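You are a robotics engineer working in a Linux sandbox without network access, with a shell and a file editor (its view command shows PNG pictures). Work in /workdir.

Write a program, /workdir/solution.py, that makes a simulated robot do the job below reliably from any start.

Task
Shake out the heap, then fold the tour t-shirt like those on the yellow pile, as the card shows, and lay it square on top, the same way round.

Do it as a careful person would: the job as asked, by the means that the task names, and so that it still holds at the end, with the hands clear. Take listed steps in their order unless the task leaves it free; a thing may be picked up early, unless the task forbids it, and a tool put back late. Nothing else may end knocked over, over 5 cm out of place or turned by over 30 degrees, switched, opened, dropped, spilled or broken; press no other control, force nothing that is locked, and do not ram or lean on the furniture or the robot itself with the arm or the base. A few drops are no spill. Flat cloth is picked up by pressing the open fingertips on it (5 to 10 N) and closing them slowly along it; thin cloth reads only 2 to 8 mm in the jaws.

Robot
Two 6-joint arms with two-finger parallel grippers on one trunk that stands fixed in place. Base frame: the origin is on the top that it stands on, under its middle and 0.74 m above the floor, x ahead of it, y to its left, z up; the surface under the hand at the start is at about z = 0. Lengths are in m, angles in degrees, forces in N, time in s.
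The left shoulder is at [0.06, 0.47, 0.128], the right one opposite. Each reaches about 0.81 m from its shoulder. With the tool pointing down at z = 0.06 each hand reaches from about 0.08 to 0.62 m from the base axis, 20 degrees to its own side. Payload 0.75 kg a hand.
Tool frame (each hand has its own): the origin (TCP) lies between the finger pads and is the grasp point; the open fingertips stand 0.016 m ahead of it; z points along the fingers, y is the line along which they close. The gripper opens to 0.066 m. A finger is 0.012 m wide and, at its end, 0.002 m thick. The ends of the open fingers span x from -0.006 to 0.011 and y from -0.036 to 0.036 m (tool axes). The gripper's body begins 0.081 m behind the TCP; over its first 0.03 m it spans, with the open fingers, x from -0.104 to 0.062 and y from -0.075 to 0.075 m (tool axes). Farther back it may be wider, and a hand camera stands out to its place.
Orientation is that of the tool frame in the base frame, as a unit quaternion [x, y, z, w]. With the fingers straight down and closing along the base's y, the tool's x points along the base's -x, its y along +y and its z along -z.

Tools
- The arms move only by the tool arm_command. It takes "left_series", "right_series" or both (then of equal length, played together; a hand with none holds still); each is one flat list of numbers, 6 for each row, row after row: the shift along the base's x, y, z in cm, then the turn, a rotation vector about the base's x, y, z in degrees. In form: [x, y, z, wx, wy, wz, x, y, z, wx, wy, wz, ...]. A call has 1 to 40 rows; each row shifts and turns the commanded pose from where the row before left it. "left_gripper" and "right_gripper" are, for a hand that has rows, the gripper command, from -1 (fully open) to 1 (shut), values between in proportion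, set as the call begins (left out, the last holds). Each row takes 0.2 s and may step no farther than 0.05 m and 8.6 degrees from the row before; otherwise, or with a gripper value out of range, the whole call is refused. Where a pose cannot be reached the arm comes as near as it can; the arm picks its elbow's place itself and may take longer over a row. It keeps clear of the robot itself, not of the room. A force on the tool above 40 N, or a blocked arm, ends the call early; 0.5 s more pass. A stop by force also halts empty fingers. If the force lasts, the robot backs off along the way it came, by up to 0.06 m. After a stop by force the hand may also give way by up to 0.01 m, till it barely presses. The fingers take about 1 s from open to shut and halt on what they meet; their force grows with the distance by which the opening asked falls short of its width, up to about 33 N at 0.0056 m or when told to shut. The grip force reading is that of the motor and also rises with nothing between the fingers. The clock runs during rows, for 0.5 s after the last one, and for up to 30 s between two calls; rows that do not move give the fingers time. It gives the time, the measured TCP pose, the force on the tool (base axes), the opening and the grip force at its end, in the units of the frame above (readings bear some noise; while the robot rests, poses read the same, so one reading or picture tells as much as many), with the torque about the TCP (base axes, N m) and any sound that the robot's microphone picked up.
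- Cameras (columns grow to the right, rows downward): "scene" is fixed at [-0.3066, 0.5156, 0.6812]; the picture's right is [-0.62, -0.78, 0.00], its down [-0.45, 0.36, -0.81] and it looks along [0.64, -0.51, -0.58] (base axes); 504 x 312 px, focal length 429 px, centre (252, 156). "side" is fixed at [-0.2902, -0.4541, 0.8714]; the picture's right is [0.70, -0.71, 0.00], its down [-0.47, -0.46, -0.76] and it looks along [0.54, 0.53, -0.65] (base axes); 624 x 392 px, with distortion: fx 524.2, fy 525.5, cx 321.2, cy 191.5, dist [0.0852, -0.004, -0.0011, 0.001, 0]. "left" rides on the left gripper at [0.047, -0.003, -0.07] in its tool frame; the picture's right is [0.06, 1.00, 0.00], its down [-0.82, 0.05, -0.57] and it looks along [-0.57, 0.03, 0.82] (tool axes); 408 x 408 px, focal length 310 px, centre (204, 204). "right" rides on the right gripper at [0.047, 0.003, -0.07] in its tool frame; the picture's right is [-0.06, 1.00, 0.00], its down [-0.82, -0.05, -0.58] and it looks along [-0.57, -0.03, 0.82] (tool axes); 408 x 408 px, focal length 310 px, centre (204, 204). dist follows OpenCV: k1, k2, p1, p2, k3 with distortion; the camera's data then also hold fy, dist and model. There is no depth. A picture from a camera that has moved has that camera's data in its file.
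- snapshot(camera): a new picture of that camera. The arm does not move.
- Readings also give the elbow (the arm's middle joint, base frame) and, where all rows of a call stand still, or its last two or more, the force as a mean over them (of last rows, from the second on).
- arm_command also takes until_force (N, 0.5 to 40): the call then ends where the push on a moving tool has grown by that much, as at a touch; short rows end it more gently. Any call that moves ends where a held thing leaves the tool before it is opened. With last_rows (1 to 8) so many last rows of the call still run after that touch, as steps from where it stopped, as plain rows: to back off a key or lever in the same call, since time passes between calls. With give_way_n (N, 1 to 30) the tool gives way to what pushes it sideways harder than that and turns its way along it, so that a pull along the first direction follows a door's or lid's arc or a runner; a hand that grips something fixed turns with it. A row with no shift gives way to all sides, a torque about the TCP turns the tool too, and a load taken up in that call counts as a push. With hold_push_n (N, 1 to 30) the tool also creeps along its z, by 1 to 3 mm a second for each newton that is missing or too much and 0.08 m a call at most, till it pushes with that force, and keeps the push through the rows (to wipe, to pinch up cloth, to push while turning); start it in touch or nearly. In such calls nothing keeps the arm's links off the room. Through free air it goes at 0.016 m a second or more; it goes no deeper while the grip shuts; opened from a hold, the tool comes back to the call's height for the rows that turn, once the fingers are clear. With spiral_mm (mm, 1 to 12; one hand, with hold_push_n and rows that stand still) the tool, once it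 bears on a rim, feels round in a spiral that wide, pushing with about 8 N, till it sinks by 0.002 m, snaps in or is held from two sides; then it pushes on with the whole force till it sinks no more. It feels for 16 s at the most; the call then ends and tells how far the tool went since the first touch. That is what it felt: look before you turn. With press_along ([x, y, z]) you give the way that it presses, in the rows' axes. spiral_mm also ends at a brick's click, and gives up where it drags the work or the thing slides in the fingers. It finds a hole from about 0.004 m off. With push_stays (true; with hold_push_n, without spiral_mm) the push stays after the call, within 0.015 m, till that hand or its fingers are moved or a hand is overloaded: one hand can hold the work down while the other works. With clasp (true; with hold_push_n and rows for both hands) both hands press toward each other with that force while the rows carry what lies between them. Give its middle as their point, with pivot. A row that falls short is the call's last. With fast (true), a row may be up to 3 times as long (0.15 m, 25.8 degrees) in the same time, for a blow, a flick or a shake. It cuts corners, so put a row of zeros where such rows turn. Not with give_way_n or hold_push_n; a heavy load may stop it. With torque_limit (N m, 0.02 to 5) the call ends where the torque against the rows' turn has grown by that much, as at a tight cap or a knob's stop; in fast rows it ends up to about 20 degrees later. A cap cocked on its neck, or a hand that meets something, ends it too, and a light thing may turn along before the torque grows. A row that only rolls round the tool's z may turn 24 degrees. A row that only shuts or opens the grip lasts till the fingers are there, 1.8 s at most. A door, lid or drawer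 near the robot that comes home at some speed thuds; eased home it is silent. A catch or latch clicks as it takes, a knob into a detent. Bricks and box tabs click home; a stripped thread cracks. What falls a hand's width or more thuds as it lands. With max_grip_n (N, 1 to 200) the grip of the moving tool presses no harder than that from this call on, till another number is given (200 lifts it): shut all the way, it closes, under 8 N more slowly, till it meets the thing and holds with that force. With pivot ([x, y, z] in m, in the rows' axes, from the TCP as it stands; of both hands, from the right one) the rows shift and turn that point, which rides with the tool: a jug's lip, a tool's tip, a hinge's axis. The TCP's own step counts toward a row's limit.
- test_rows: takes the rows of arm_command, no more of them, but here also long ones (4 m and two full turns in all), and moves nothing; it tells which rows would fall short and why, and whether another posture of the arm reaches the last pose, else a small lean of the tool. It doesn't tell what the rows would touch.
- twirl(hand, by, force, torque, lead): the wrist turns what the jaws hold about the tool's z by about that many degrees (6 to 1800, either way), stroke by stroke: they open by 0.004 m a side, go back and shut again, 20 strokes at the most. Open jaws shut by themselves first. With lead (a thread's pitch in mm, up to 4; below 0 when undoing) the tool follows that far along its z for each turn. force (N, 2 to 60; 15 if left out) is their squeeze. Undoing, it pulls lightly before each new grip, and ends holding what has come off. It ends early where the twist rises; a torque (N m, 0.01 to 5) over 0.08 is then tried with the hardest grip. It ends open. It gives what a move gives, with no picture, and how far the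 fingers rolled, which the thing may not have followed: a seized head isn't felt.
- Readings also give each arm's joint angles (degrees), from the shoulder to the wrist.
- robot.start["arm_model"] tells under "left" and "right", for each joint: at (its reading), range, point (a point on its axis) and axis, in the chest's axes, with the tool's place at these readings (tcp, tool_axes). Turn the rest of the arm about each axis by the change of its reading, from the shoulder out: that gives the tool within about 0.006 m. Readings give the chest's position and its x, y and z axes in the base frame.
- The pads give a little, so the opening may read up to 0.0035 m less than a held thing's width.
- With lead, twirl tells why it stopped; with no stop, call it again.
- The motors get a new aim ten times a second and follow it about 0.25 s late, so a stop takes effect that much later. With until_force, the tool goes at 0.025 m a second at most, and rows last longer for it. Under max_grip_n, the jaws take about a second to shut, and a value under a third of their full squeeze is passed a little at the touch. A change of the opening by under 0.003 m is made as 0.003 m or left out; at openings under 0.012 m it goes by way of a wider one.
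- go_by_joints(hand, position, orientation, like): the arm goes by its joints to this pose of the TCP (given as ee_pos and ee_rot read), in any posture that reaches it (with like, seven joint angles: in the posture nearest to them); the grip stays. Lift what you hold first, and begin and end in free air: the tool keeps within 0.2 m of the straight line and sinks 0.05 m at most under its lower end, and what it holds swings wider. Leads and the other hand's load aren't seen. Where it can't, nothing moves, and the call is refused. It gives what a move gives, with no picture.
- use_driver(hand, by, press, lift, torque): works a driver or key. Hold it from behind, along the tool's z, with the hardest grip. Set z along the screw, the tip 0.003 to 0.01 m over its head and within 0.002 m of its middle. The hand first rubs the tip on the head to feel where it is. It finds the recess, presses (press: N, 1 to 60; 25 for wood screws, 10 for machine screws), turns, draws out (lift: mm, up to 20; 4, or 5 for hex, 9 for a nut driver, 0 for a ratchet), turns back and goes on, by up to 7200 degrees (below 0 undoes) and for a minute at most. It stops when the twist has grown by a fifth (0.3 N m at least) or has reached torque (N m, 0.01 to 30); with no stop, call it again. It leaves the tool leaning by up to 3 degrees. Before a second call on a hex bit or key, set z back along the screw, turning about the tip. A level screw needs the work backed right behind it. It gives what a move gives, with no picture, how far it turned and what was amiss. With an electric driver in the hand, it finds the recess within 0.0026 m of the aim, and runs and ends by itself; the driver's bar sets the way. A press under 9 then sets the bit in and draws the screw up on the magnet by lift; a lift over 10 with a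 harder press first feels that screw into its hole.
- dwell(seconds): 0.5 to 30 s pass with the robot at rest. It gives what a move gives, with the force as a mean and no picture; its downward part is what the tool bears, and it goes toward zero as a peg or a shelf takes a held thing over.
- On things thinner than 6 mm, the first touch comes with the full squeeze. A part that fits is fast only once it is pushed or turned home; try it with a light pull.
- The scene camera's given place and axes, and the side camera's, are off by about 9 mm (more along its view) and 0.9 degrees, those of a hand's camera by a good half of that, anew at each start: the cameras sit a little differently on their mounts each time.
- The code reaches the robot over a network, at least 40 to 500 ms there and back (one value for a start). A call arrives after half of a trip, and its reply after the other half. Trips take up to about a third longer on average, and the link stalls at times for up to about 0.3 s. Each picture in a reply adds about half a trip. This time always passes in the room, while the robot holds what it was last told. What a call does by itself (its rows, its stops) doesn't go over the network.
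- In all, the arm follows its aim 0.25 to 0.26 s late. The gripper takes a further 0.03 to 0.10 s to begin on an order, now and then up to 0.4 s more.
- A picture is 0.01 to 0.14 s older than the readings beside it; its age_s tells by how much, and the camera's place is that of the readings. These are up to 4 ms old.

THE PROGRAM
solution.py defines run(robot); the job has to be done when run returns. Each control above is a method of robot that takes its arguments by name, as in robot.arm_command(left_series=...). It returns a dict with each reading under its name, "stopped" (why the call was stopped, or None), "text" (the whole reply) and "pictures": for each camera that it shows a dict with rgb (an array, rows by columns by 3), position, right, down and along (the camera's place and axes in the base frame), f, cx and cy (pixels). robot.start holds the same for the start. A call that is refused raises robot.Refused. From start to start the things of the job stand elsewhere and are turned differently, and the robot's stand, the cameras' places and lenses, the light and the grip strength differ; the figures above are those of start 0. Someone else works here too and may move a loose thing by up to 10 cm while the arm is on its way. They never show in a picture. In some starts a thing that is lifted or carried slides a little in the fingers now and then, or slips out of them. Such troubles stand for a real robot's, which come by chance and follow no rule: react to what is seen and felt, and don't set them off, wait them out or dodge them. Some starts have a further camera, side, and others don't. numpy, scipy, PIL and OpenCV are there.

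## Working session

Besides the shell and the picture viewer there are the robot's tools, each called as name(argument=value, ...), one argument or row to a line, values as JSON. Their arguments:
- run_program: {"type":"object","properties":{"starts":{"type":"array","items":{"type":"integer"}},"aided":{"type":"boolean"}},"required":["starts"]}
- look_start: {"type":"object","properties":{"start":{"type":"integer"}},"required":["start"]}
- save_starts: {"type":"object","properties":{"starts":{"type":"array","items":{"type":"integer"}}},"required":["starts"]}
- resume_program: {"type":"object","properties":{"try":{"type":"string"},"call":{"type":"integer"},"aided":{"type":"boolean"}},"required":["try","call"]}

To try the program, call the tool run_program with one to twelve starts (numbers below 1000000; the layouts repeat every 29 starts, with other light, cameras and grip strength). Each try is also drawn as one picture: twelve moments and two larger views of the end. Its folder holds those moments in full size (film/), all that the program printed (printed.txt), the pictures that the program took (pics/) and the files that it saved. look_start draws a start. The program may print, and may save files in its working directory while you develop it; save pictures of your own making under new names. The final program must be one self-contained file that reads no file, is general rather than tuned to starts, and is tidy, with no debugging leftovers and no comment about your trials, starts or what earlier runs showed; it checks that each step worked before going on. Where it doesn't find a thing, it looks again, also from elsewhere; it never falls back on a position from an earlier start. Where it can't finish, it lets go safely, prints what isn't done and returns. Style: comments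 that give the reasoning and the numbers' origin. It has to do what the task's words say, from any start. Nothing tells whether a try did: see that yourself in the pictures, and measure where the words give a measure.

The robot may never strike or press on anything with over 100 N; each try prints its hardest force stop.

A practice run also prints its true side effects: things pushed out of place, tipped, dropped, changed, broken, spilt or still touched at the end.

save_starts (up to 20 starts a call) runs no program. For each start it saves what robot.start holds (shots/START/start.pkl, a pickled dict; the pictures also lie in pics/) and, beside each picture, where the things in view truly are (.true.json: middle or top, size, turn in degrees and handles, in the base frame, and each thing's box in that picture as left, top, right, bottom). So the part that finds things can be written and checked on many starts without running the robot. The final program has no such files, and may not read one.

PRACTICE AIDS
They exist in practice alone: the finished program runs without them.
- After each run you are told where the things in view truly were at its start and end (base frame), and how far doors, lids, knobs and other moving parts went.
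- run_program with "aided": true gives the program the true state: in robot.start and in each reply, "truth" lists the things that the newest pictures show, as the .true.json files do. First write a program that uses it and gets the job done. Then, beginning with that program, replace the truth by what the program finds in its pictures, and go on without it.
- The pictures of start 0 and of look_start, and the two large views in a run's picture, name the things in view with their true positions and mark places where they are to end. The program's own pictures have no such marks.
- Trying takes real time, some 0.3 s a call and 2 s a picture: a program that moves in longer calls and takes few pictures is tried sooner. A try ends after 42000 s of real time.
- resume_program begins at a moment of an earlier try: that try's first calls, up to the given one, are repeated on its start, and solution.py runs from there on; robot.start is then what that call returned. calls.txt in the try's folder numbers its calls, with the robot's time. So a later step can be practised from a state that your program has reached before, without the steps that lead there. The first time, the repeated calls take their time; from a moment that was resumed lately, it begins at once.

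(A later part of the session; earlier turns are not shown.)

```bash
cd /workdir/dev; cat r47.py; echo ------; cat r48.py; echo -----; cat r49.py; echo -----; cat r68.py; echo ----; cat r72.py; echo ----; cat hz.py; ls /tmp/*.pkl
```

```text
# all side lays: type, pinch slants, before / after
from r5 import *
def lays(rounds=('021','022','024','025')):
  rows=[]
  for r in rounds:
    for n in lanes(r):
      G=L(n,r); prev=None; rel=None; pin={}; sp_prev=None; spots=None; cur=None; pile=None
      for k,t,w,a,rep in G:
        if k!='note': continue
        if a[0]=='pile': pile=rep; T=-1; hung=None
        if a[0]=='tilt': T=rep['k']
        if a[0]=='hung': hung=rep
        if a[0]=='spots': spots=rep['spots']
        if a[0]=='pinch': pin.update({h:(rep['pose'][h],spots[h],rep['w'][h]) for h in rep['w']})
        if a[0]=='release': rel=rep
        if a[0]=='spread':
            if cur is not None and 'after' not in cur: cur['after']=rep
            sp_prev=rep
        if a[0]=='look' and rep.get('truth') and 'own_corners' in rep['truth']:
            tr=rep['truth']
            if a[1]=='spread' and rel is not None and rel['w']['left']>0 and rel['w']['right']>0 and rel['w']['left']<.01 and len(pin)==2 and prev:
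                tip=lambda h,p:(p[:3]+TIP*axes_of(h,p)[:,2])[:2]
                l,q=tip('left',rel['pose']['left']),tip('right',rel['pose']['right']); sp=length(l-q)
                if sp<.42 and l[0]>.42:
                    C=np.array(tr['own_corners'])[:,:2]; i=length(C-l).argmin(); j=length(C-q).argmin()
                    pl,pr=tip('left',pin['left'][0]),tip('right',pin['right'][0]); line=heading(pl-pr)
                    kind='first' if prev[0]=='keep' else 'same' if (pl[0]>.38 and pr[0]>.33 and abs(wrap(line-80))<30) else 'flip' if (pl[0]<.25 and pr[0]<.25 and pl[1]>pr[1]) else 'other'
                    d=dict(T=T,hung=hung,r=r,n=n,t=t,kind=kind,ij=(i,j),before=prev[1],tr=tr,span=sp,pspan=length(pl-pr),sb=sp_prev,pl=pl,pr=pr,l=l,q=q,pile=pile,rel=rel,pin=dict(pin))
                    for h in HANDS:
                        R=axes_of(h,pin[h][0]); d['skew'+h[0]]=wrap(2*(heading(R[:,1])-line-90))/2; d['lean'+h[0]]=np.degrees(np.arcsin(R[:2,2]@toward(line)))
                    rows.append(d); cur=d
            if a[1] in('spread','keep'): prev=(a[1],tr); rel=None if a[1]=='spread' else rel
  return rows
if __name__=='__main__':
    rows=lays(); pickle.dump([{k:v for k,v in d.items() if k!='pile'} for d in rows],open('/tmp/lays2.pkl','wb'))
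------
# defects after side lays vs slant
from r5 import *
rows=pickle.load(open('/tmp/lays2.pkl','rb'))
out=[]
for d in rows:
    if d['ij'] not in((2,1),(3,0)) or 'after' not in d: continue
    i,j=d['ij']; C=np.array(d['tr']['own_corners'])[:,:2]; B=np.array(d['before']['own_corners'])[:,:2]
    lie=Lie(*d['after']['lie']); 
    if abs(wrap(lie.way-90))>30: continue
    uv=lambda p:lie.local(p)*1e3
    fh=uv(C[j])-(168,0); nh=uv(C[1-j])-(-168,0); fs=uv(C[i])-(271,365); ns=uv(C[5-i])-(-271,365); nk=uv(np.array(d['tr']['neck'][:2]))-(0,459)
    # true corner relative to the pinch: along outward diag
    sp=d['pin']['right'][1]; 
    tuck0=None
    if 'inner' in sp:
        line=heading(d['pl']-d['pr']); f=Lie(sp['inner'],line); tuck0=f.local(B[j])*1e3
    sl=d['skewr']-d['leanr']
    out.append(dict(d,fh=fh,nh=nh,fs=fs,ns=ns,nk=nk,t0=tuck0,sl=sl))
pickle.dump(out,open('/tmp/lays3.pkl','wb'))
def show(sel,name):
    if not sel: return
    a=lambda k:np.array([d[k] for d in sel])
    print('%-22s n%3d open %.0f->%.0f  P95 %.2f | nearhem>40: %.2f  mean'%(name,len(sel),100*np.mean([d['before']['lies_open'] for d in sel]),100*np.mean([d['tr']['lies_open'] for d in sel]),np.mean([d['tr']['lies_open']>=.945 for d in sel]),np.mean(length(a('nh'))>40)),a('nh').mean(0).round(),'| farhem',a('fh').mean(0).round(),'| nearsl>35 %.2f'%np.mean(length(a('ns'))>35),'farsl>25 %.2f'%np.mean(length(a('fs'))>25),'neck>15 %.2f'%np.mean(a('nk')[:,1]<-15))

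good=lambda d:d['t0'] is not None and length(d['t0']*((-1,1) if d['kind']=='flip' else (1,1))-(17,-17))<16
for kind in('first','flip','same'):
    for T in(-1,0,1,2): show([d for d in out if d['kind']==kind and d['T']==T],'%s T%d'%(kind,T))
for g in(1,0):
    for T in(-1,0,1,2): show([d for d in out if d['kind']!='first' and good(d)==g and d['T']==T],'true%d T%d'%(g,T))
-----
from r5 import *
out=pickle.load(open('/tmp/lays3.pkl','rb')); last=None
for d in out:
    if (d['r'],d['n'])!=last: print('\n%s %d:'%(d['r'],d['n']),end=' '); last=d['r'],d['n']
    t=d['t0']*((-1,1) if d['kind']=='flip' else (1,1))-(17,-17) if d['t0'] is not None else (0,0)
    print('%s%s%.0f%s%s%s%s'%({'first':'1','same':'s','flip':'F','other':'o'}[d['kind']],'' if d['kind']=='first' else '(%.0f,%.0f)'%tuple(t),d['tr']['lies_open']*100,'h' if length(d['nh'])>40 else '','n' if length(d['ns'])>35 else '','f' if length(d['fs'])>25 else '','c' if d['nk'][1]<-15 else ''),end=' ')
-----
from r5 import *
out=pickle.load(open('/tmp/lays3.pkl','rb')); prev=None; S=[]
for d in out:
    p0,prev=prev,d
    if d['kind']=='same' and p0 and (p0['r'],p0['n'])==(d['r'],d['n']) and d['t']-p0['t']<40:
        d['pre']=p0['nh']; d['pk']=p0['kind']; S.append(d)
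def show(sel,name):
    if sel: a=np.array([d['nh'] for d in sel]); print('%-28s n%3d  utuck>45 %.2f  v>45 %.2f  mean'%(name,len(sel),np.mean(a[:,0]>45),np.mean(a[:,1]>45)),a.mean(0).round(),'open %.0f'%(100*np.mean([d['tr']['lies_open'] for d in sel])))
for clean in(1,0):
    T=[d for d in S if (d['pre'][0]<40)==clean]
    for lo,hi in((-90,-38),(-38,-22),(-22,-8),(-8,8),(8,90)): show([d for d in T if lo<d['skewr']<=hi],'clean%d skew %d..%d'%(clean,lo,hi))
    for lo,hi in((-90,-20),(-20,-8),(-8,8),(8,90)): show([d for d in T if lo<d['leanr']<=hi],'clean%d lean %d..%d'%(clean,lo,hi))
    for lo,hi in((0,1.8),(1.8,2.1),(2.1,2.6),(2.6,9)): show([d for d in T if lo<d['pin']['right'][2]*1e3<=hi],'clean%d w %s..%s'%(clean,lo,hi))
for lo,hi in((-90,-8),(-8,8),(8,22),(22,90)): show([d for d in out if d['kind']=='first' and lo<d['skewr']<=hi],'first skew %d..%d'%(lo,hi))
for r in('021','022','024','025'): print(r,[(round(d['skewr']),round(d['leanr'])) for d in S if d['r']==r][::4])
----
from r5 import *
seen={}
for r in('021','022','024','025'):
  for n in lanes(r):
    for k,t,w,a,rep in L(n,r):
        if k=='note' and a[0]=='pile' and 'space' in rep: seen[n%29]=(n,rep); break
pickle.dump(seen,open('/tmp/spaces.pkl','wb'))
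for m in sorted(seen):
    n,rep=seen[m]; lie=Lie(*rep['layout']); sp=rep['space'].astype(np.float32); f=lambda uv:sample(sp,lie.place(np.array([uv])))[0]*1e3
    print(m,n,'o',lie.origin,'way',lie.way,'farhem %.0f'%f(HEM),lie.place(HEM),'nearhem %.0f'%f(HEM*(-1,1)),lie.place(HEM*(-1,1)),'farsl %.0f cuff %.0f'%(f(SLEEVE),f((.218,.272))),'nearsl %.0f sh %.0f'%(f(SLEEVE*(-1,1)),1e3*length(lie.place(SLEEVE*(-1,1))-SHOULDER['left'][:2])),'all %.0f'%(sample(sp,lie.place(SHIRT.points)).min()*1e3))
----
"""fast harness: side lays of the stand-in cloth by point pins"""
from lib import *
from cloth import Cloth,quick,PAT
GL=np.array([[0,1.16],[0,1.065],[0,.97],[0,.87],[0,.775],[.083,.715],[.167,.655],[.25,.59],[.333,.53],[.417,.47],[.5,.41],[.583,.355],[.667,.305],[.75,.25],[.833,.195],[.917,.145],[1,.09],[1,.025]])
def pair(c,way,span,z,tilt=0):
    h=np.sqrt(span**2-tilt**2)*toward(way)/2; return np.array([at(c+h,z+tilt/2),at(c-h,z-tilt/2)])
def legs(a,b,speed=.45,rows=None):
    rows=rows or max(1,int(np.ceil(length(b-a).max()/(speed*.2)))); return list(np.linspace(a,b,rows+1)[1:])
class H:
    def __init__(s,seed=0,**kw):
        s.rng=np.random.default_rng(seed); s.c=Cloth(**kw); s.lie=Lie((.31,-.065),90); s.film=None
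        ob=[(np.zeros(3),UP,.025),(np.zeros(3),UP*.001,.05),(at(SHOULDER['left'],-.02),at(SHOULDER['left'],.03),.085)]
        for i,(a,b,r) in enumerate(ob): s.c.OB.np[i]=[*a,*(b-a),r,1/((b-a)@(b-a))]
        s.c.NC.np[2]=len(ob); s.c.BOX.np[:7]=[.12,-.21,1,0,.10,.09,.028]
    def flat(s): s.c.NC.np[1]=0; s.c.flat(s.lie.origin,s.lie.way,-1); s.c.run(20)
    def ends(s): return np.array([s.lie.place(CORNER[h]-CORNER_GRIP*OUTWARD[h]) for h in HANDS])
    def mask(s):
        m=np.zeros(MAP_SHAPE,np.uint8)
        for t in np.round(map_cell(s.c.x[s.c.T][...,:2].astype(float))*8).astype(np.int32): cv2.fillConvexPoly(m,t,1,shift=3)
        return m>0
    def grab(s,pts,tops):
        c=s.c; s.pins=[]
        for p,top in zip(pts,tops):
            tri,W=[],[]
            for d in((0,.004),(0,-.004),(.003,0)):
                t,w,k=c.cast(at(p+d,.3),at(p+d,-.01)); o=np.argsort(k)[:1 if top else 9]; tri+=list(t[o]); W+=list(w[o])
            if not tri: return False
            tri,W=np.array(tri),np.array(W); x=(c.x[c.T[tri]]*W[...,None]).sum(1); s.pins.append((tri,W,x-x.mean(0),x.mean(0)))
        s.pos=np.array([p[3] for p in s.pins]); s.hist=[s.pos]*8; s.cmd=s.pos; s.way0=heading(s.pos[0,:2]-s.pos[1,:2]); s.old=None; return True
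    def pinpos(s):
        R=rz(heading(s.pos[0,:2]-s.pos[1,:2])-s.way0); o=[]
        for p,x in zip(s.pins,s.pos): q=x+p[2]@R.T-UP*.01*min(x[2]/.1,1); q[:,2]=np.maximum(q[:,2],.003); o.append(q)
        return np.vstack(o)
    def step(s,aim):
        c=s.c; old=s.pinpos(); s.hist=s.hist[1:]+[aim]; s.pos=s.pos+(s.hist[0]-s.pos)*.18
        c.pins(np.concatenate([p[0] for p in s.pins]),np.vstack([p[1] for p in s.pins]),old,s.pinpos(),5); c.run(5)
    def play(s,rows,idle=.65):
        for r in rows:
            for j in range(10): s.step(s.cmd+(r-s.cmd)*(j+1)/10)
            s.cmd=r
            if s.film is not None: s.film.append(s.pic())
        for _ in range(int(idle/.02)): s.step(s.cmd)
    def pic(s): return np.vstack([quick(s.c,centre=(.28,.17,0),sc=300,size=200),quick(s.c,np.array([[1.,0,0],[0,0,-1],[0,1,0]]),(.28,.1,.28),300,200)])
    def free(s):
        s.c.NC.np[1]=0
        for _ in range(40): v=s.c.V.np; v*=np.minimum(1,.12/(length(v)+1e-9))[:,None]; s.c.run(1)
        s.c.run(80)
    def hang(s,span,depth=.439,tilt=0,high=(.32,.11)):
        high=np.array(high); a=s.cmd+UP*.07; line=a[0,:2]-a[1,:2]; rows=legs(s.cmd,a,.24)
        b=pair((high+a[:,:2].mean(0))/2,88+wrap(heading(line)-88)/3,min(span,length(line)),.6*depth); rows+=legs(a,b)
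        c=pair(high,88,span,min(1.14*depth,.55-tilt/2),tilt); rows+=legs(b,c)+[c-UP*.1,c]*2+[c]*3; s.play(rows)
    def layG(s,span,depth=.439):
        e=s.ends(); first=np.array([.04,.12,104]); last=np.r_[e.mean(0),heading(e[0]-e[1])]; rows=[]
        for made,h in GL:
            x,y,way=first+(last-first)*(made,made,min(made*(2.5-1.5*made),1)); rows.append(pair(np.array([x,y]),way,span,h*depth,.075*min(h,1)))
        s.play(legs(s.cmd,rows[0],rows=5)+rows[1:])
    def span(s,slack=.03): e=s.ends(); return min(length(s.pos[0]-s.pos[1])+slack,length(e[0]-e[1])+.006)
    def judge(s):
        c=s.c; x=c.x.astype(float); flat=c.uv.copy(); best=None
        for sg in(1,-1):
            uv=flat*(sg,1); w=np.ones(len(uv))
            for _ in range(6):
                a,b=np.average(uv,0,w),np.average(x[:,:2],0,w); M=((uv-a)*w[:,None]).T@(x[:,:2]-b); t=np.arctan2(M[0,1]-M[1,0],M[0,0]+M[1,1]); R=rz(np.degrees(t))[:2,:2]
                e=(x[:,:2]-b)@R-(uv-a); w=1/(1+(length(e)/.012)**2)
            if best is None or w.sum()>best[0]: best=w.sum(),e,uv,np.degrees(t)+90
        _,e,uv,way=best; at_=lambda p:e[np.argmin(length(uv-p)+abs(c.face))]*1e3
        return dict(open=s.mask().sum()*CELL**2/(c.area/c.layers),nh=at_(HEM*(-1,1)),fh=at_(HEM),ns=at_(SLEEVE*(-1,1)),fs=at_(SLEEVE),nk=(at_((.063,.472))+at_((-.063,.472)))/2,way=way)
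def txt(j): return '%.2f nh(%d,%d) fh(%d,%d) ns(%d,%d) fs(%d,%d) nk%d w%d'%(j['open'],*j['nh'],*j['fh'],*j['ns'],*j['fs'],j['nk'][1],j['way'])
if __name__=='__main__':
    h=H(**eval('dict(%s)'%sys.argv[1])); ims=[]
    for top,uv in((0,(.151,.017)),(1,(.151,.017)),(1,(.135,.03))):
        t0=time.time(); h.flat(); h.grab([h.ends()[0],h.lie.place(uv)],(0,top)); sp=h.span(); h.hang(sp); ims.append(h.pic())
        k=np.argmin(length(h.c.uv*(-1,1)-HEM*(-1,1))+abs(h.c.face)); off=(h.c.x[k]-h.cmd[1])*1e3; h.layG(sp); h.free(); ims.append(h.pic()); print(top,off.round(),txt(h.judge()),time.time()-t0,flush=True)
    cv2.imwrite('/workdir/view/a.jpg',cv2.resize(np.hstack(ims),None,fx=1.5,fy=1.5))
/tmp/cands.pkl
/tmp/f0.pkl
/tmp/f1.pkl
/tmp/f11.pkl
/tmp/f18.pkl
/tmp/f2.pkl
/tmp/f21.pkl
/tmp/f22.pkl
/tmp/f23.pkl
/tmp/f28.pkl
/tmp/f3.pkl
/tmp/f4.pkl
/tmp/f5.pkl
/tmp/f58.pkl
/tmp/f59.pkl
/tmp/f6.pkl
/tmp/f60.pkl
/tmp/f61.pkl
/tmp/f62.pkl
/tmp/f64.pkl
/tmp/f7.pkl
/tmp/f8.pkl
/tmp/keep.pkl
/tmp/keeps.pkl
/tmp/laid.pkl
/tmp/lays.pkl
/tmp/lays2.pkl
/tmp/lays3.pkl
/tmp/log.pkl
/tmp/log0.pkl
/tmp/log1.pkl
/tmp/log12.pkl
/tmp/log2.pkl
/tmp/log3.pkl
/tmp/log4.pkl
/tmp/log5.pkl
/tmp/log6.pkl
/tmp/log7.pkl
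/tmp/log8.pkl
/tmp/log9.pkl
/tmp/spaces.pkl
/tmp/x6.pkl
```

```bash
cd /workdir; diff src_G/72_spread.py src/72_spread.py; cat dev/ed.py; cat dev/lib.py; cat dev/logged.py; cat dev/rl.py
```

```text
16c16,18
< SIDE_TILT = 0.075       # a sleeve sticks out farther than a hem corner, so its hand is this much higher
---
> # A sleeve sticks out 0.1 m farther than a hem corner. With its hand higher by more than that, the hem hangs taut.
> SHAKE_TILT, LAY_TILT = 0.17, 0.135
> HIGHEST = 0.55          # the left hand reaches so high all along the way of laying
167c169,170
<         move.to(hands.pair(high, 88, span, 1.14 * depth, squared=squared))
---
>         tilt = SHAKE_TILT * squared
>         move.to(hands.pair(high, 88, span, min(1.14 * depth, HIGHEST - tilt / 2), tilt, squared=squared))
179,180c182,184
<             tilt = SIDE_TILT * min(height, 1) * squared
<             move.to(self.hands.pair(np.array([x, y]), way, span, height * depth, tilt, squared=squared), rows=1 if k else 5)
---
>             tilt = LAY_TILT * min(height / 0.8, 1) * squared
>             z = min(height * (depth - 0.037 * squared) + tilt / 2, HIGHEST - tilt / 2)      # the hem is the shorter edge
>             move.to(self.hands.pair(np.array([x, y]), way, span, z, tilt, squared=squared), rows=1 if k else 5)
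234,235c238,239
<         wanted = -1 if seen.face_up or stuck else 1
<         for side in sorted((1, -1), key=lambda s: -seen.worth(s) * ((3 if stuck else 1.7) if s == wanted else 1)):
---
>         wanted = -1 if seen.face_up else 1
>         for side in [-1] if stuck else sorted((1, -1), key=lambda s: -seen.worth(s) * (1.7 if s == wanted else 1)):
def sub(f,*pairs):
    p='/workdir/src/'+f; s=open(p).read()
    for a,b in pairs:
        assert s.count(a)==1,(f,a,s.count(a)); s=s.replace(a,b)
    open(p,'w').write(s)
def between(f,a,b,new):
    p='/workdir/src/'+f; s=open(p).read(); i=s.index(a); j=s.index(b,i) if b else len(s); open(p,'w').write(s[:i]+new+s[j:])
import os
os.environ.setdefault('OPENBLAS_NUM_THREADS','1')
import glob,pickle,json,sys,time
for _f in sorted(glob.glob('/workdir/src/[1-8]*.py')): exec(compile(open(_f).read(),_f,'exec'))
np.set_printoptions(precision=3,suppress=True,linewidth=220)
sys.path.insert(0,'/workdir/dev')
from m import mont
exec(open('/workdir/dev/logged.py').read())
import os,pickle,time
class Logged:
    """Wraps the robot: every call goes to log.pkl (a stream of pickles)."""
    def __init__(s,robot,path='log.pkl'):
        s.r=robot; s.start=robot.start; s.Refused=robot.Refused; s.f=open(path,'wb'); s.truth={}; s.t=0; s.until=1e18; s.put('start',{},robot.start)
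    def put(s,kind,args,r):
        s.t=r.get('time_s',s.t); r=dict(r)
        for t in r.get('truth') or []:
            k=t['name']
            if not(k.startswith('folded') and t['centre'][2]<.02): s.truth[k]=t
        r['pictures']={k:{**p,'rgb':cv2.imencode('.jpg',np.ascontiguousarray(p['rgb']),[1,98,cv2.IMWRITE_JPEG_SAMPLING_FACTOR,cv2.IMWRITE_JPEG_SAMPLING_FACTOR_444])[1]} for k,p in (r.get('pictures') or {}).items()}
        pickle.dump((kind,s.t,time.time(),args,r),s.f); s.f.flush()
    def note(s,*a,**k):
        pickle.dump(('note',s.t,time.time(),a,k),s.f); s.f.flush()
    def __getattr__(s,name):
        fn=getattr(s.r,name)
        def call(**k):
            if time.time()>s.until: raise TimeoutError('wall')
            r=fn(**k); s.put(name,k,r); return r
        return call
def read_log(path):
    f=open(path,'rb'); o=[]
    while True:
        try: e=pickle.load(f)
        except Exception: return o
        if e[0]!='note':
            for p in e[4]['pictures'].values(): p['rgb']=cv2.imdecode(p['rgb'],1)
        o.append(e)
from lib import *
def L(n,r='007'): return read_log(f'/workdir/runs/{r}_start{n}/log.pkl' if r[0]=='0' else f'/tmp/{r}{n}.pkl')
def lanes(r): return sorted(int(f.split('start')[-1].split('/')[0]) for f in glob.glob(f'/workdir/runs/{r}_start*/log.pkl'))
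if __name__=='__main__':
  for n in eval(sys.argv[2]) if len(sys.argv)>2 else lanes(sys.argv[1]):
    G=L(n,sys.argv[1]); o=['== %d wall %.0f min sim %.0f:'%(n,(G[-1][2]-G[0][2])/60,G[-1][1])]
    for k,t,w,a,r in G:
        if k!='note':
            if r.get('stopped'): o.append('STOP(%s)'%r['stopped'][:40])
            if 'out of reach' in r.get('text',''): o.append('REACH')
            continue
        if a[0]=='cal': o.append('cal(%d,%.2f)'%(r['fit'][0],r['fit'][1]*1e3))
        if a[0]=='pinch': o.append('%.0f:P[%s]'%(t,' '.join('%s%.1f'%(h[0],r['w'][h]*1e3) for h in r['w'])))
        if a[0]=='look' and r['truth'] and a[1] not in('trail','hang','drag'): o.append('L[%s %.2f]'%(a[1][:5] if a[1]!='spread' else '',r['truth'].get('lies_open',-1)))
        if a[0]=='spread': o.append('m%.2f%s%s'%(r['matched'],'^' if r['up'] else '','r%.1f'%r['rough'] if r.get('rough',9)<3 else ''))
        if a[0]=='trouble': o.append('T(%s)'%r['text'][:40])
        if a[0]=='say': o.append(str(a[1]))
        if a[0]=='error': o.append('|'.join(r['text'].strip().split('\n')[-4:]))
    print(*o)
```

```bash
cd /workdir/dev; python3 r49.py | grep -E '^02[245]'; python3 r68.py; python3 r72.py
```

```text
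022 58: 177nfc s(-3,21)96 F(7,-1)94 
022 59: 172hf 186f s(-1,1)89h s(-5,16)91h 
022 60: 177hc s(-9,21)93 
022 61: 182h s(7,17)89h s(-1,26)91h s(-3,29)93h s(-10,29)92n s(-12,29)95h s(-23,20)95 F(-14,7)89hn s(-18,2)92h 191hf F(6,13)91h s(-2,3)92h s(-5,4)95h F(-30,25)90h 
022 62: 171hn 180hnf 183nc F(-2,1)85f F(-14,5)80hnfc F(-16,15)94f 
022 73: 183hfc s(-17,13)92h s(5,17)92 s(2,22)94n 
022 82: 179c F(10,2)95f 
022 84: 176hnc 184hf s(-3,6)88hf s(-3,2)88hnf s(8,1)94hf 
022 85: 186h s(-40,-7)89h F(10,12)93 s(7,0)97h s(5,2)98 
024 87: 174c 181hn s(-13,27)85h s(-17,26)86h s(-18,31)87h s(-20,34)87h 
024 88: 189hf s(-1,16)88h s(-12,12)87h s(-21,12)86h s(-25,19)86h s(-38,15)85h s(-39,10)85h s(-45,12)85h s(-44,12)83h 187hf F(-22,8)83hc s(-39,7)88hn s(-12,-1)93n s(-1,11)93h s(-2,28)91h s(-2,25)90h s(-18,32)87h s(-32,34)84h 193c F(9,25)94n s(-5,17)90h s(0,22)91h s(-19,19)89h 
024 93: 192 F(-6,1)91hc s(-10,2)91hn s(-8,3)97 
024 94: 188h s(-10,10)93 s(-5,20)91h s(-8,22)91h F(8,12)93n s(-8,22)95n s(-9,14)97n F(-4,0)90f F(-1,3)92hf 184hf s(-0,8)81nfc F(9,5)92 s(-11,5)96 
024 97: 181hc s(-13,8)86c s(-8,8)95 195 
024 99: 196 
024 100: 178h s(-52,35)85h s(-29,-7)87h s(-20,-4)91h s(-1,-0)92h s(4,6)95 
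024 101: 189h s(-21,-4)80fc s(9,-2)93h s(13,10)92h s(5,20)91h s(2,20)91h s(2,22)87h s(-6,22)87h s(-5,22)87h 184h s(-23,-7)86h s(-16,-10)87h s(-27,-14)86h s(-37,-13)86h s(-36,-10)85h s(-40,-11)85h s(-41,-7)84h s(-38,-12)84h 183nfc F(2,2)92 s(-3,-7)97 
024 103: 183hf s(-13,30)84h s(-15,28)87h s(-15,27)88h s(-20,26)88h s(-19,21)89hc F(-7,1)95 F(9,-8)97 s(4,5)98 s(4,7)96 191fc s(-8,1)85hf 
024 110: 184hnf F(3,8)77fc F(8,4)82c s(-9,4)95 183hnf s(-9,8)89f F(3,4)84nc F(11,-4)89f s(-17,-2)93f s(-4,7)96f 
024 112: 187h s(-27,-5)89h s(-18,7)95h s(-14,4)96 F(-9,-1)90h s(-3,-2)87hn s(-1,-1)94h 
024 115: 189f s(-3,11)90f s(-1,14)91f s(1,14)95 173hn 189h s(7,20)87h s(-5,28)82h 
025 117: 167hfc s(-12,19)66hnc s(-8,30)84h 166hn 186hf s(-8,12)77h s(-9,23)78h 180h s(-12,28)78h s(-13,34)85h 176hf 
025 121: 180hc F(3,-6)92 s(-12,1)97 189h s(-9,8)97 F(10,-8)98 
025 123: 187 s(-2,3)88c s(-1,2)91 s(6,6)94 172hnf 183nfc s(-14,11)95 F(6,6)87nc 
025 124: 185c s(-4,13)85h s(8,24)90h s(2,31)88h 178nfc F(-2,3)83hnfc s(-5,-0)80hnfc s(9,12)74hnfc 176hn s(-13,22)78hn 
025 126: 177hn s(-9,12)76hn s(-11,21)78hnf 184fc F(10,8)92 s(-7,8)74hfc s(3,16)79hfc 180hfc s(-1,36)79h s(-14,33)77hc 
025 127: 195 F(2,-0)96 
025 129: 186c F(3,-0)96 
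025 130: 179nfc s(1,1)81c s(11,-2)91h s(13,9)89h 187hn s(7,3)93n F(-1,1)78nfc s(-1,-3)82nfc s(14,10)87hc s(14,16)88h 
025 133: 183h s(-33,26)89h s(-35,18)88h 177hfc s(-54,11)78hfc o(-44,40)88h s(-31,37)87h s(-29,40)88h 
025 134: 181fc s(9,16)82fc s(5,12)80hfc 179nfc s(-7,-0)80nfc s(1,4)78nfc F(-2,3)71nfc s(-4,7)93 F(2,-9)92c 186hnc F(-8,-2)92 s(-9,4)94 s(-5,-0)96 
025 136: 181fc F(-1,10)80fc s(6,12)81hnf s(-4,16)79hfc 185nfc F(1,9)76nfc s(-6,1)78fc s(9,13)80hfc 183hnf s(-13,9)79nfc s(-3,-4)81hn 185h s(-14,31)82h s(-22,32)85h 
025 137: 175nfc s(-4,10)85nfc F(-7,1)77c s(-9,2)80fc s(-4,3)80fc F(-9,5)81c F(-9,-0)92 
clean1 skew -90..-38         n 24  utuck>45 0.17  v>45 0.42  mean [29. 37.] open 89
clean1 skew -38..-22         n 33  utuck>45 0.21  v>45 0.39  mean [28. 46.] open 87
clean1 skew -22..-8          n 21  utuck>45 0.14  v>45 0.24  mean [21. 32.] open 90
clean1 skew -8..8            n 13  utuck>45 0.08  v>45 0.31  mean [17. 35.] open 90
clean1 lean -8..8            n 22  utuck>45 0.05  v>45 0.27  mean [14. 31.] open 89
clean1 lean 8..90            n 69  utuck>45 0.20  v>45 0.38  mean [28. 41.] open 88
clean1 w 0..1.8              n 17  utuck>45 0.35  v>45 0.41  mean [47. 38.] open 88
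clean1 w 1.8..2.1            n 17  utuck>45 0.18  v>45 0.29  mean [26. 32.] open 85
clean1 w 2.1..2.6            n 38  utuck>45 0.05  v>45 0.29  mean [14. 33.] open 90
clean1 w 2.6..9              n 19  utuck>45 0.21  v>45 0.47  mean [28. 58.] open 89
clean0 skew -90..-38         n 21  utuck>45 0.62  v>45 0.76  mean [73. 66.] open 85
clean0 skew -38..-22         n 29  utuck>45 0.83  v>45 0.59  mean [92. 54.] open 87
clean0 skew -22..-8          n  9  utuck>45 0.67  v>45 0.78  mean [88. 49.] open 87
clean0 skew -8..8            n 21  utuck>45 0.67  v>45 0.57  mean [49. 46.] open 91
clean0 lean -8..8            n 18  utuck>45 0.67  v>45 0.50  mean [65. 48.] open 91
clean0 lean 8..90            n 62  utuck>45 0.73  v>45 0.69  mean [78. 57.] open 87
clean0 w 0..1.8              n 22  utuck>45 0.73  v>45 0.73  mean [82. 62.] open 86
clean0 w 1.8..2.1            n 14  utuck>45 0.79  v>45 0.64  mean [105.  51.] open 86
clean0 w 2.1..2.6            n 23  utuck>45 0.61  v>45 0.61  mean [57. 51.] open 89
clean0 w 2.6..9              n 21  utuck>45 0.76  v>45 0.62  mean [69. 53.] open 89
first skew -90..-8           n 11  utuck>45 0.55  v>45 0.55  mean [54. 47.] open 80
first skew -8..8             n 18  utuck>45 0.39  v>45 0.28  mean [39. 34.] open 83
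first skew 8..22             n 22  utuck>45 0.27  v>45 0.36  mean [33. 47.] open 84
first skew 22..90            n 24  utuck>45 0.25  v>45 0.38  mean [29. 45.] open 83
021 [(-1, 18), (-30, 10), (-30, 21), (0, 6), (1, 6), (-30, 16)]
022 [(-15, 23), (0, 12), (1, 0), (-44, 17), (-1, 0), (-45, 21)]
024 [(-30, 21), (-30, 21), (-44, 13), (-44, 17), (-29, 21), (-30, 5), (-15, 12), (-30, 10), (-15, 12), (-15, 23), (-29, 10), (-45, 13), (-44, 17), (-44, 13), (0, 6), (-30, 21), (-44, 17), (0, 6), (-44, 17)]
025 [(-45, 17), (-45, 17), (-15, 6), (-44, 13), (-29, 10), (-45, 17), (-30, 5), (-44, 13), (-30, 10), (-15, 6), (-30, 10), (-15, 12), (-15, 17), (1, 6)]
0 87 o [ 0.265 -0.09 ] way 82 farhem 31 [ 0.431 -0.113] nearhem 42 [ 0.099 -0.067] farsl 105 cuff 76 nearsl 58 sh 161 all 22
1 117 o [ 0.32  -0.065] way 98 farhem 17 [ 0.486 -0.042] nearhem 14 [ 0.154 -0.088] farsl 103 cuff 26 nearsl 48 sh 219 all 16
2 60 o [ 0.31 -0.1 ] way 90 farhem 56 [ 0.478 -0.1  ] nearhem 44 [ 0.142 -0.1  ] farsl 158 cuff 76 nearsl 86 sh 206 all 44
3 61 o [ 0.315 -0.095] way 90 farhem 48 [ 0.483 -0.095] nearhem 39 [ 0.147 -0.095] farsl 146 cuff 68 nearsl 95 sh 201 all 40
4 62 o [ 0.28  -0.095] way 90 farhem 54 [ 0.448 -0.095] nearhem 48 [ 0.112 -0.095] farsl 140 cuff 54 nearsl 64 sh 206 all 30
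5 121 o [ 0.3   -0.065] way 90 farhem 44 [ 0.468 -0.065] nearhem 31 [ 0.132 -0.065] farsl 122 cuff 36 nearsl 70 sh 173 all 14
6 93 o [ 0.325 -0.055] way 90 farhem 22 [ 0.493 -0.055] nearhem 34 [ 0.157 -0.055] farsl 139 cuff 82 nearsl 58 sh 160 all 21
7 123 o [ 0.295 -0.09 ] way 86 farhem 38 [ 0.463 -0.102] nearhem 41 [ 0.127 -0.078] farsl 132 cuff 38 nearsl 70 sh 177 all 37
8 124 o [ 0.3   -0.075] way 90 farhem 21 [ 0.468 -0.075] nearhem 42 [ 0.132 -0.075] farsl 123 cuff 34 nearsl 76 sh 183 all 20
9 67 o [ 0.295 -0.07 ] way 86 farhem 24 [ 0.463 -0.082] nearhem 48 [ 0.127 -0.058] farsl 100 cuff 30 nearsl 52 sh 157 all 16
10 126 o [ 0.33  -0.055] way 90 farhem 20 [ 0.498 -0.055] nearhem 16 [ 0.162 -0.055] farsl 134 cuff 40 nearsl 57 sh 160 all 17
11 127 o [ 0.32  -0.055] way 90 farhem 26 [ 0.488 -0.055] nearhem 44 [ 0.152 -0.055] farsl 138 cuff 95 nearsl 62 sh 160 all 20
12 99 o [ 0.295 -0.075] way 94 farhem 36 [ 0.463 -0.063] nearhem 59 [ 0.127 -0.087] farsl 184 cuff 97 nearsl 48 sh 209 all 16
13 129 o [ 0.29 -0.07] way 86 farhem 34 [ 0.458 -0.082] nearhem 18 [ 0.122 -0.058] farsl 138 cuff 40 nearsl 54 sh 158 all 18
14 130 o [ 0.28  -0.075] way 94 farhem 26 [ 0.448 -0.063] nearhem 68 [ 0.112 -0.087] farsl 42 cuff 47 nearsl 50 sh 214 all 21
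15 73 o [ 0.35  -0.035] way 94 farhem 18 [ 0.518 -0.023] nearhem 20 [ 0.182 -0.047] farsl 137 cuff 118 nearsl 60 sh 160 all 15
16 103 o [ 0.315 -0.065] way 90 farhem 37 [ 0.483 -0.065] nearhem 30 [ 0.147 -0.065] farsl 151 cuff 88 nearsl 70 sh 171 all 23
17 133 o [ 0.33 -0.06] way 90 farhem 28 [ 0.498 -0.06 ] nearhem 39 [ 0.162 -0.06 ] farsl 144 cuff 88 nearsl 64 sh 165 all 22
18 134 o [ 0.31  -0.065] way 98 farhem 30 [ 0.476 -0.042] nearhem 22 [ 0.144 -0.088] farsl 54 cuff 34 nearsl 44 sh 222 all 16
19 77 o [ 0.325 -0.065] way 90 farhem 34 [ 0.493 -0.065] nearhem 38 [ 0.157 -0.065] farsl 140 cuff 148 nearsl 70 sh 170 all 28
20 136 o [ 0.325 -0.065] way 106 farhem 26 [ 0.486 -0.019] nearhem 38 [ 0.164 -0.111] farsl 112 cuff 14 nearsl 19 sh 276 all 15
21 137 o [ 0.305 -0.08 ] way 90 farhem 52 [ 0.473 -0.08 ] nearhem 44 [ 0.137 -0.08 ] farsl 154 cuff 124 nearsl 82 sh 187 all 32
23 110 o [ 0.315 -0.055] way 90 farhem 17 [ 0.483 -0.055] nearhem 24 [ 0.147 -0.055] farsl 132 cuff 35 nearsl 58 sh 161 all 14
24 82 o [ 0.355 -0.045] way 98 farhem 30 [ 0.521 -0.022] nearhem 25 [ 0.189 -0.068] farsl 88 cuff 20 nearsl 80 sh 193 all 17
25 112 o [ 0.295 -0.075] way 94 farhem 46 [ 0.463 -0.063] nearhem 57 [ 0.127 -0.087] farsl 129 cuff 42 nearsl 58 sh 209 all 20
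26 84 o [ 0.265 -0.095] way 94 farhem 68 [ 0.433 -0.083] nearhem 34 [ 0.097 -0.107] farsl 96 cuff 26 nearsl 26 sh 238 all 24
27 85 o [ 0.3   -0.075] way 90 farhem 28 [ 0.468 -0.075] nearhem 56 [ 0.132 -0.075] farsl 156 cuff 78 nearsl 80 sh 183 all 28
28 115 o [ 0.305 -0.055] way 90 farhem 22 [ 0.473 -0.055] nearhem 10 [ 0.137 -0.055] farsl 156 cuff 92 nearsl 58 sh 162 all 10
```

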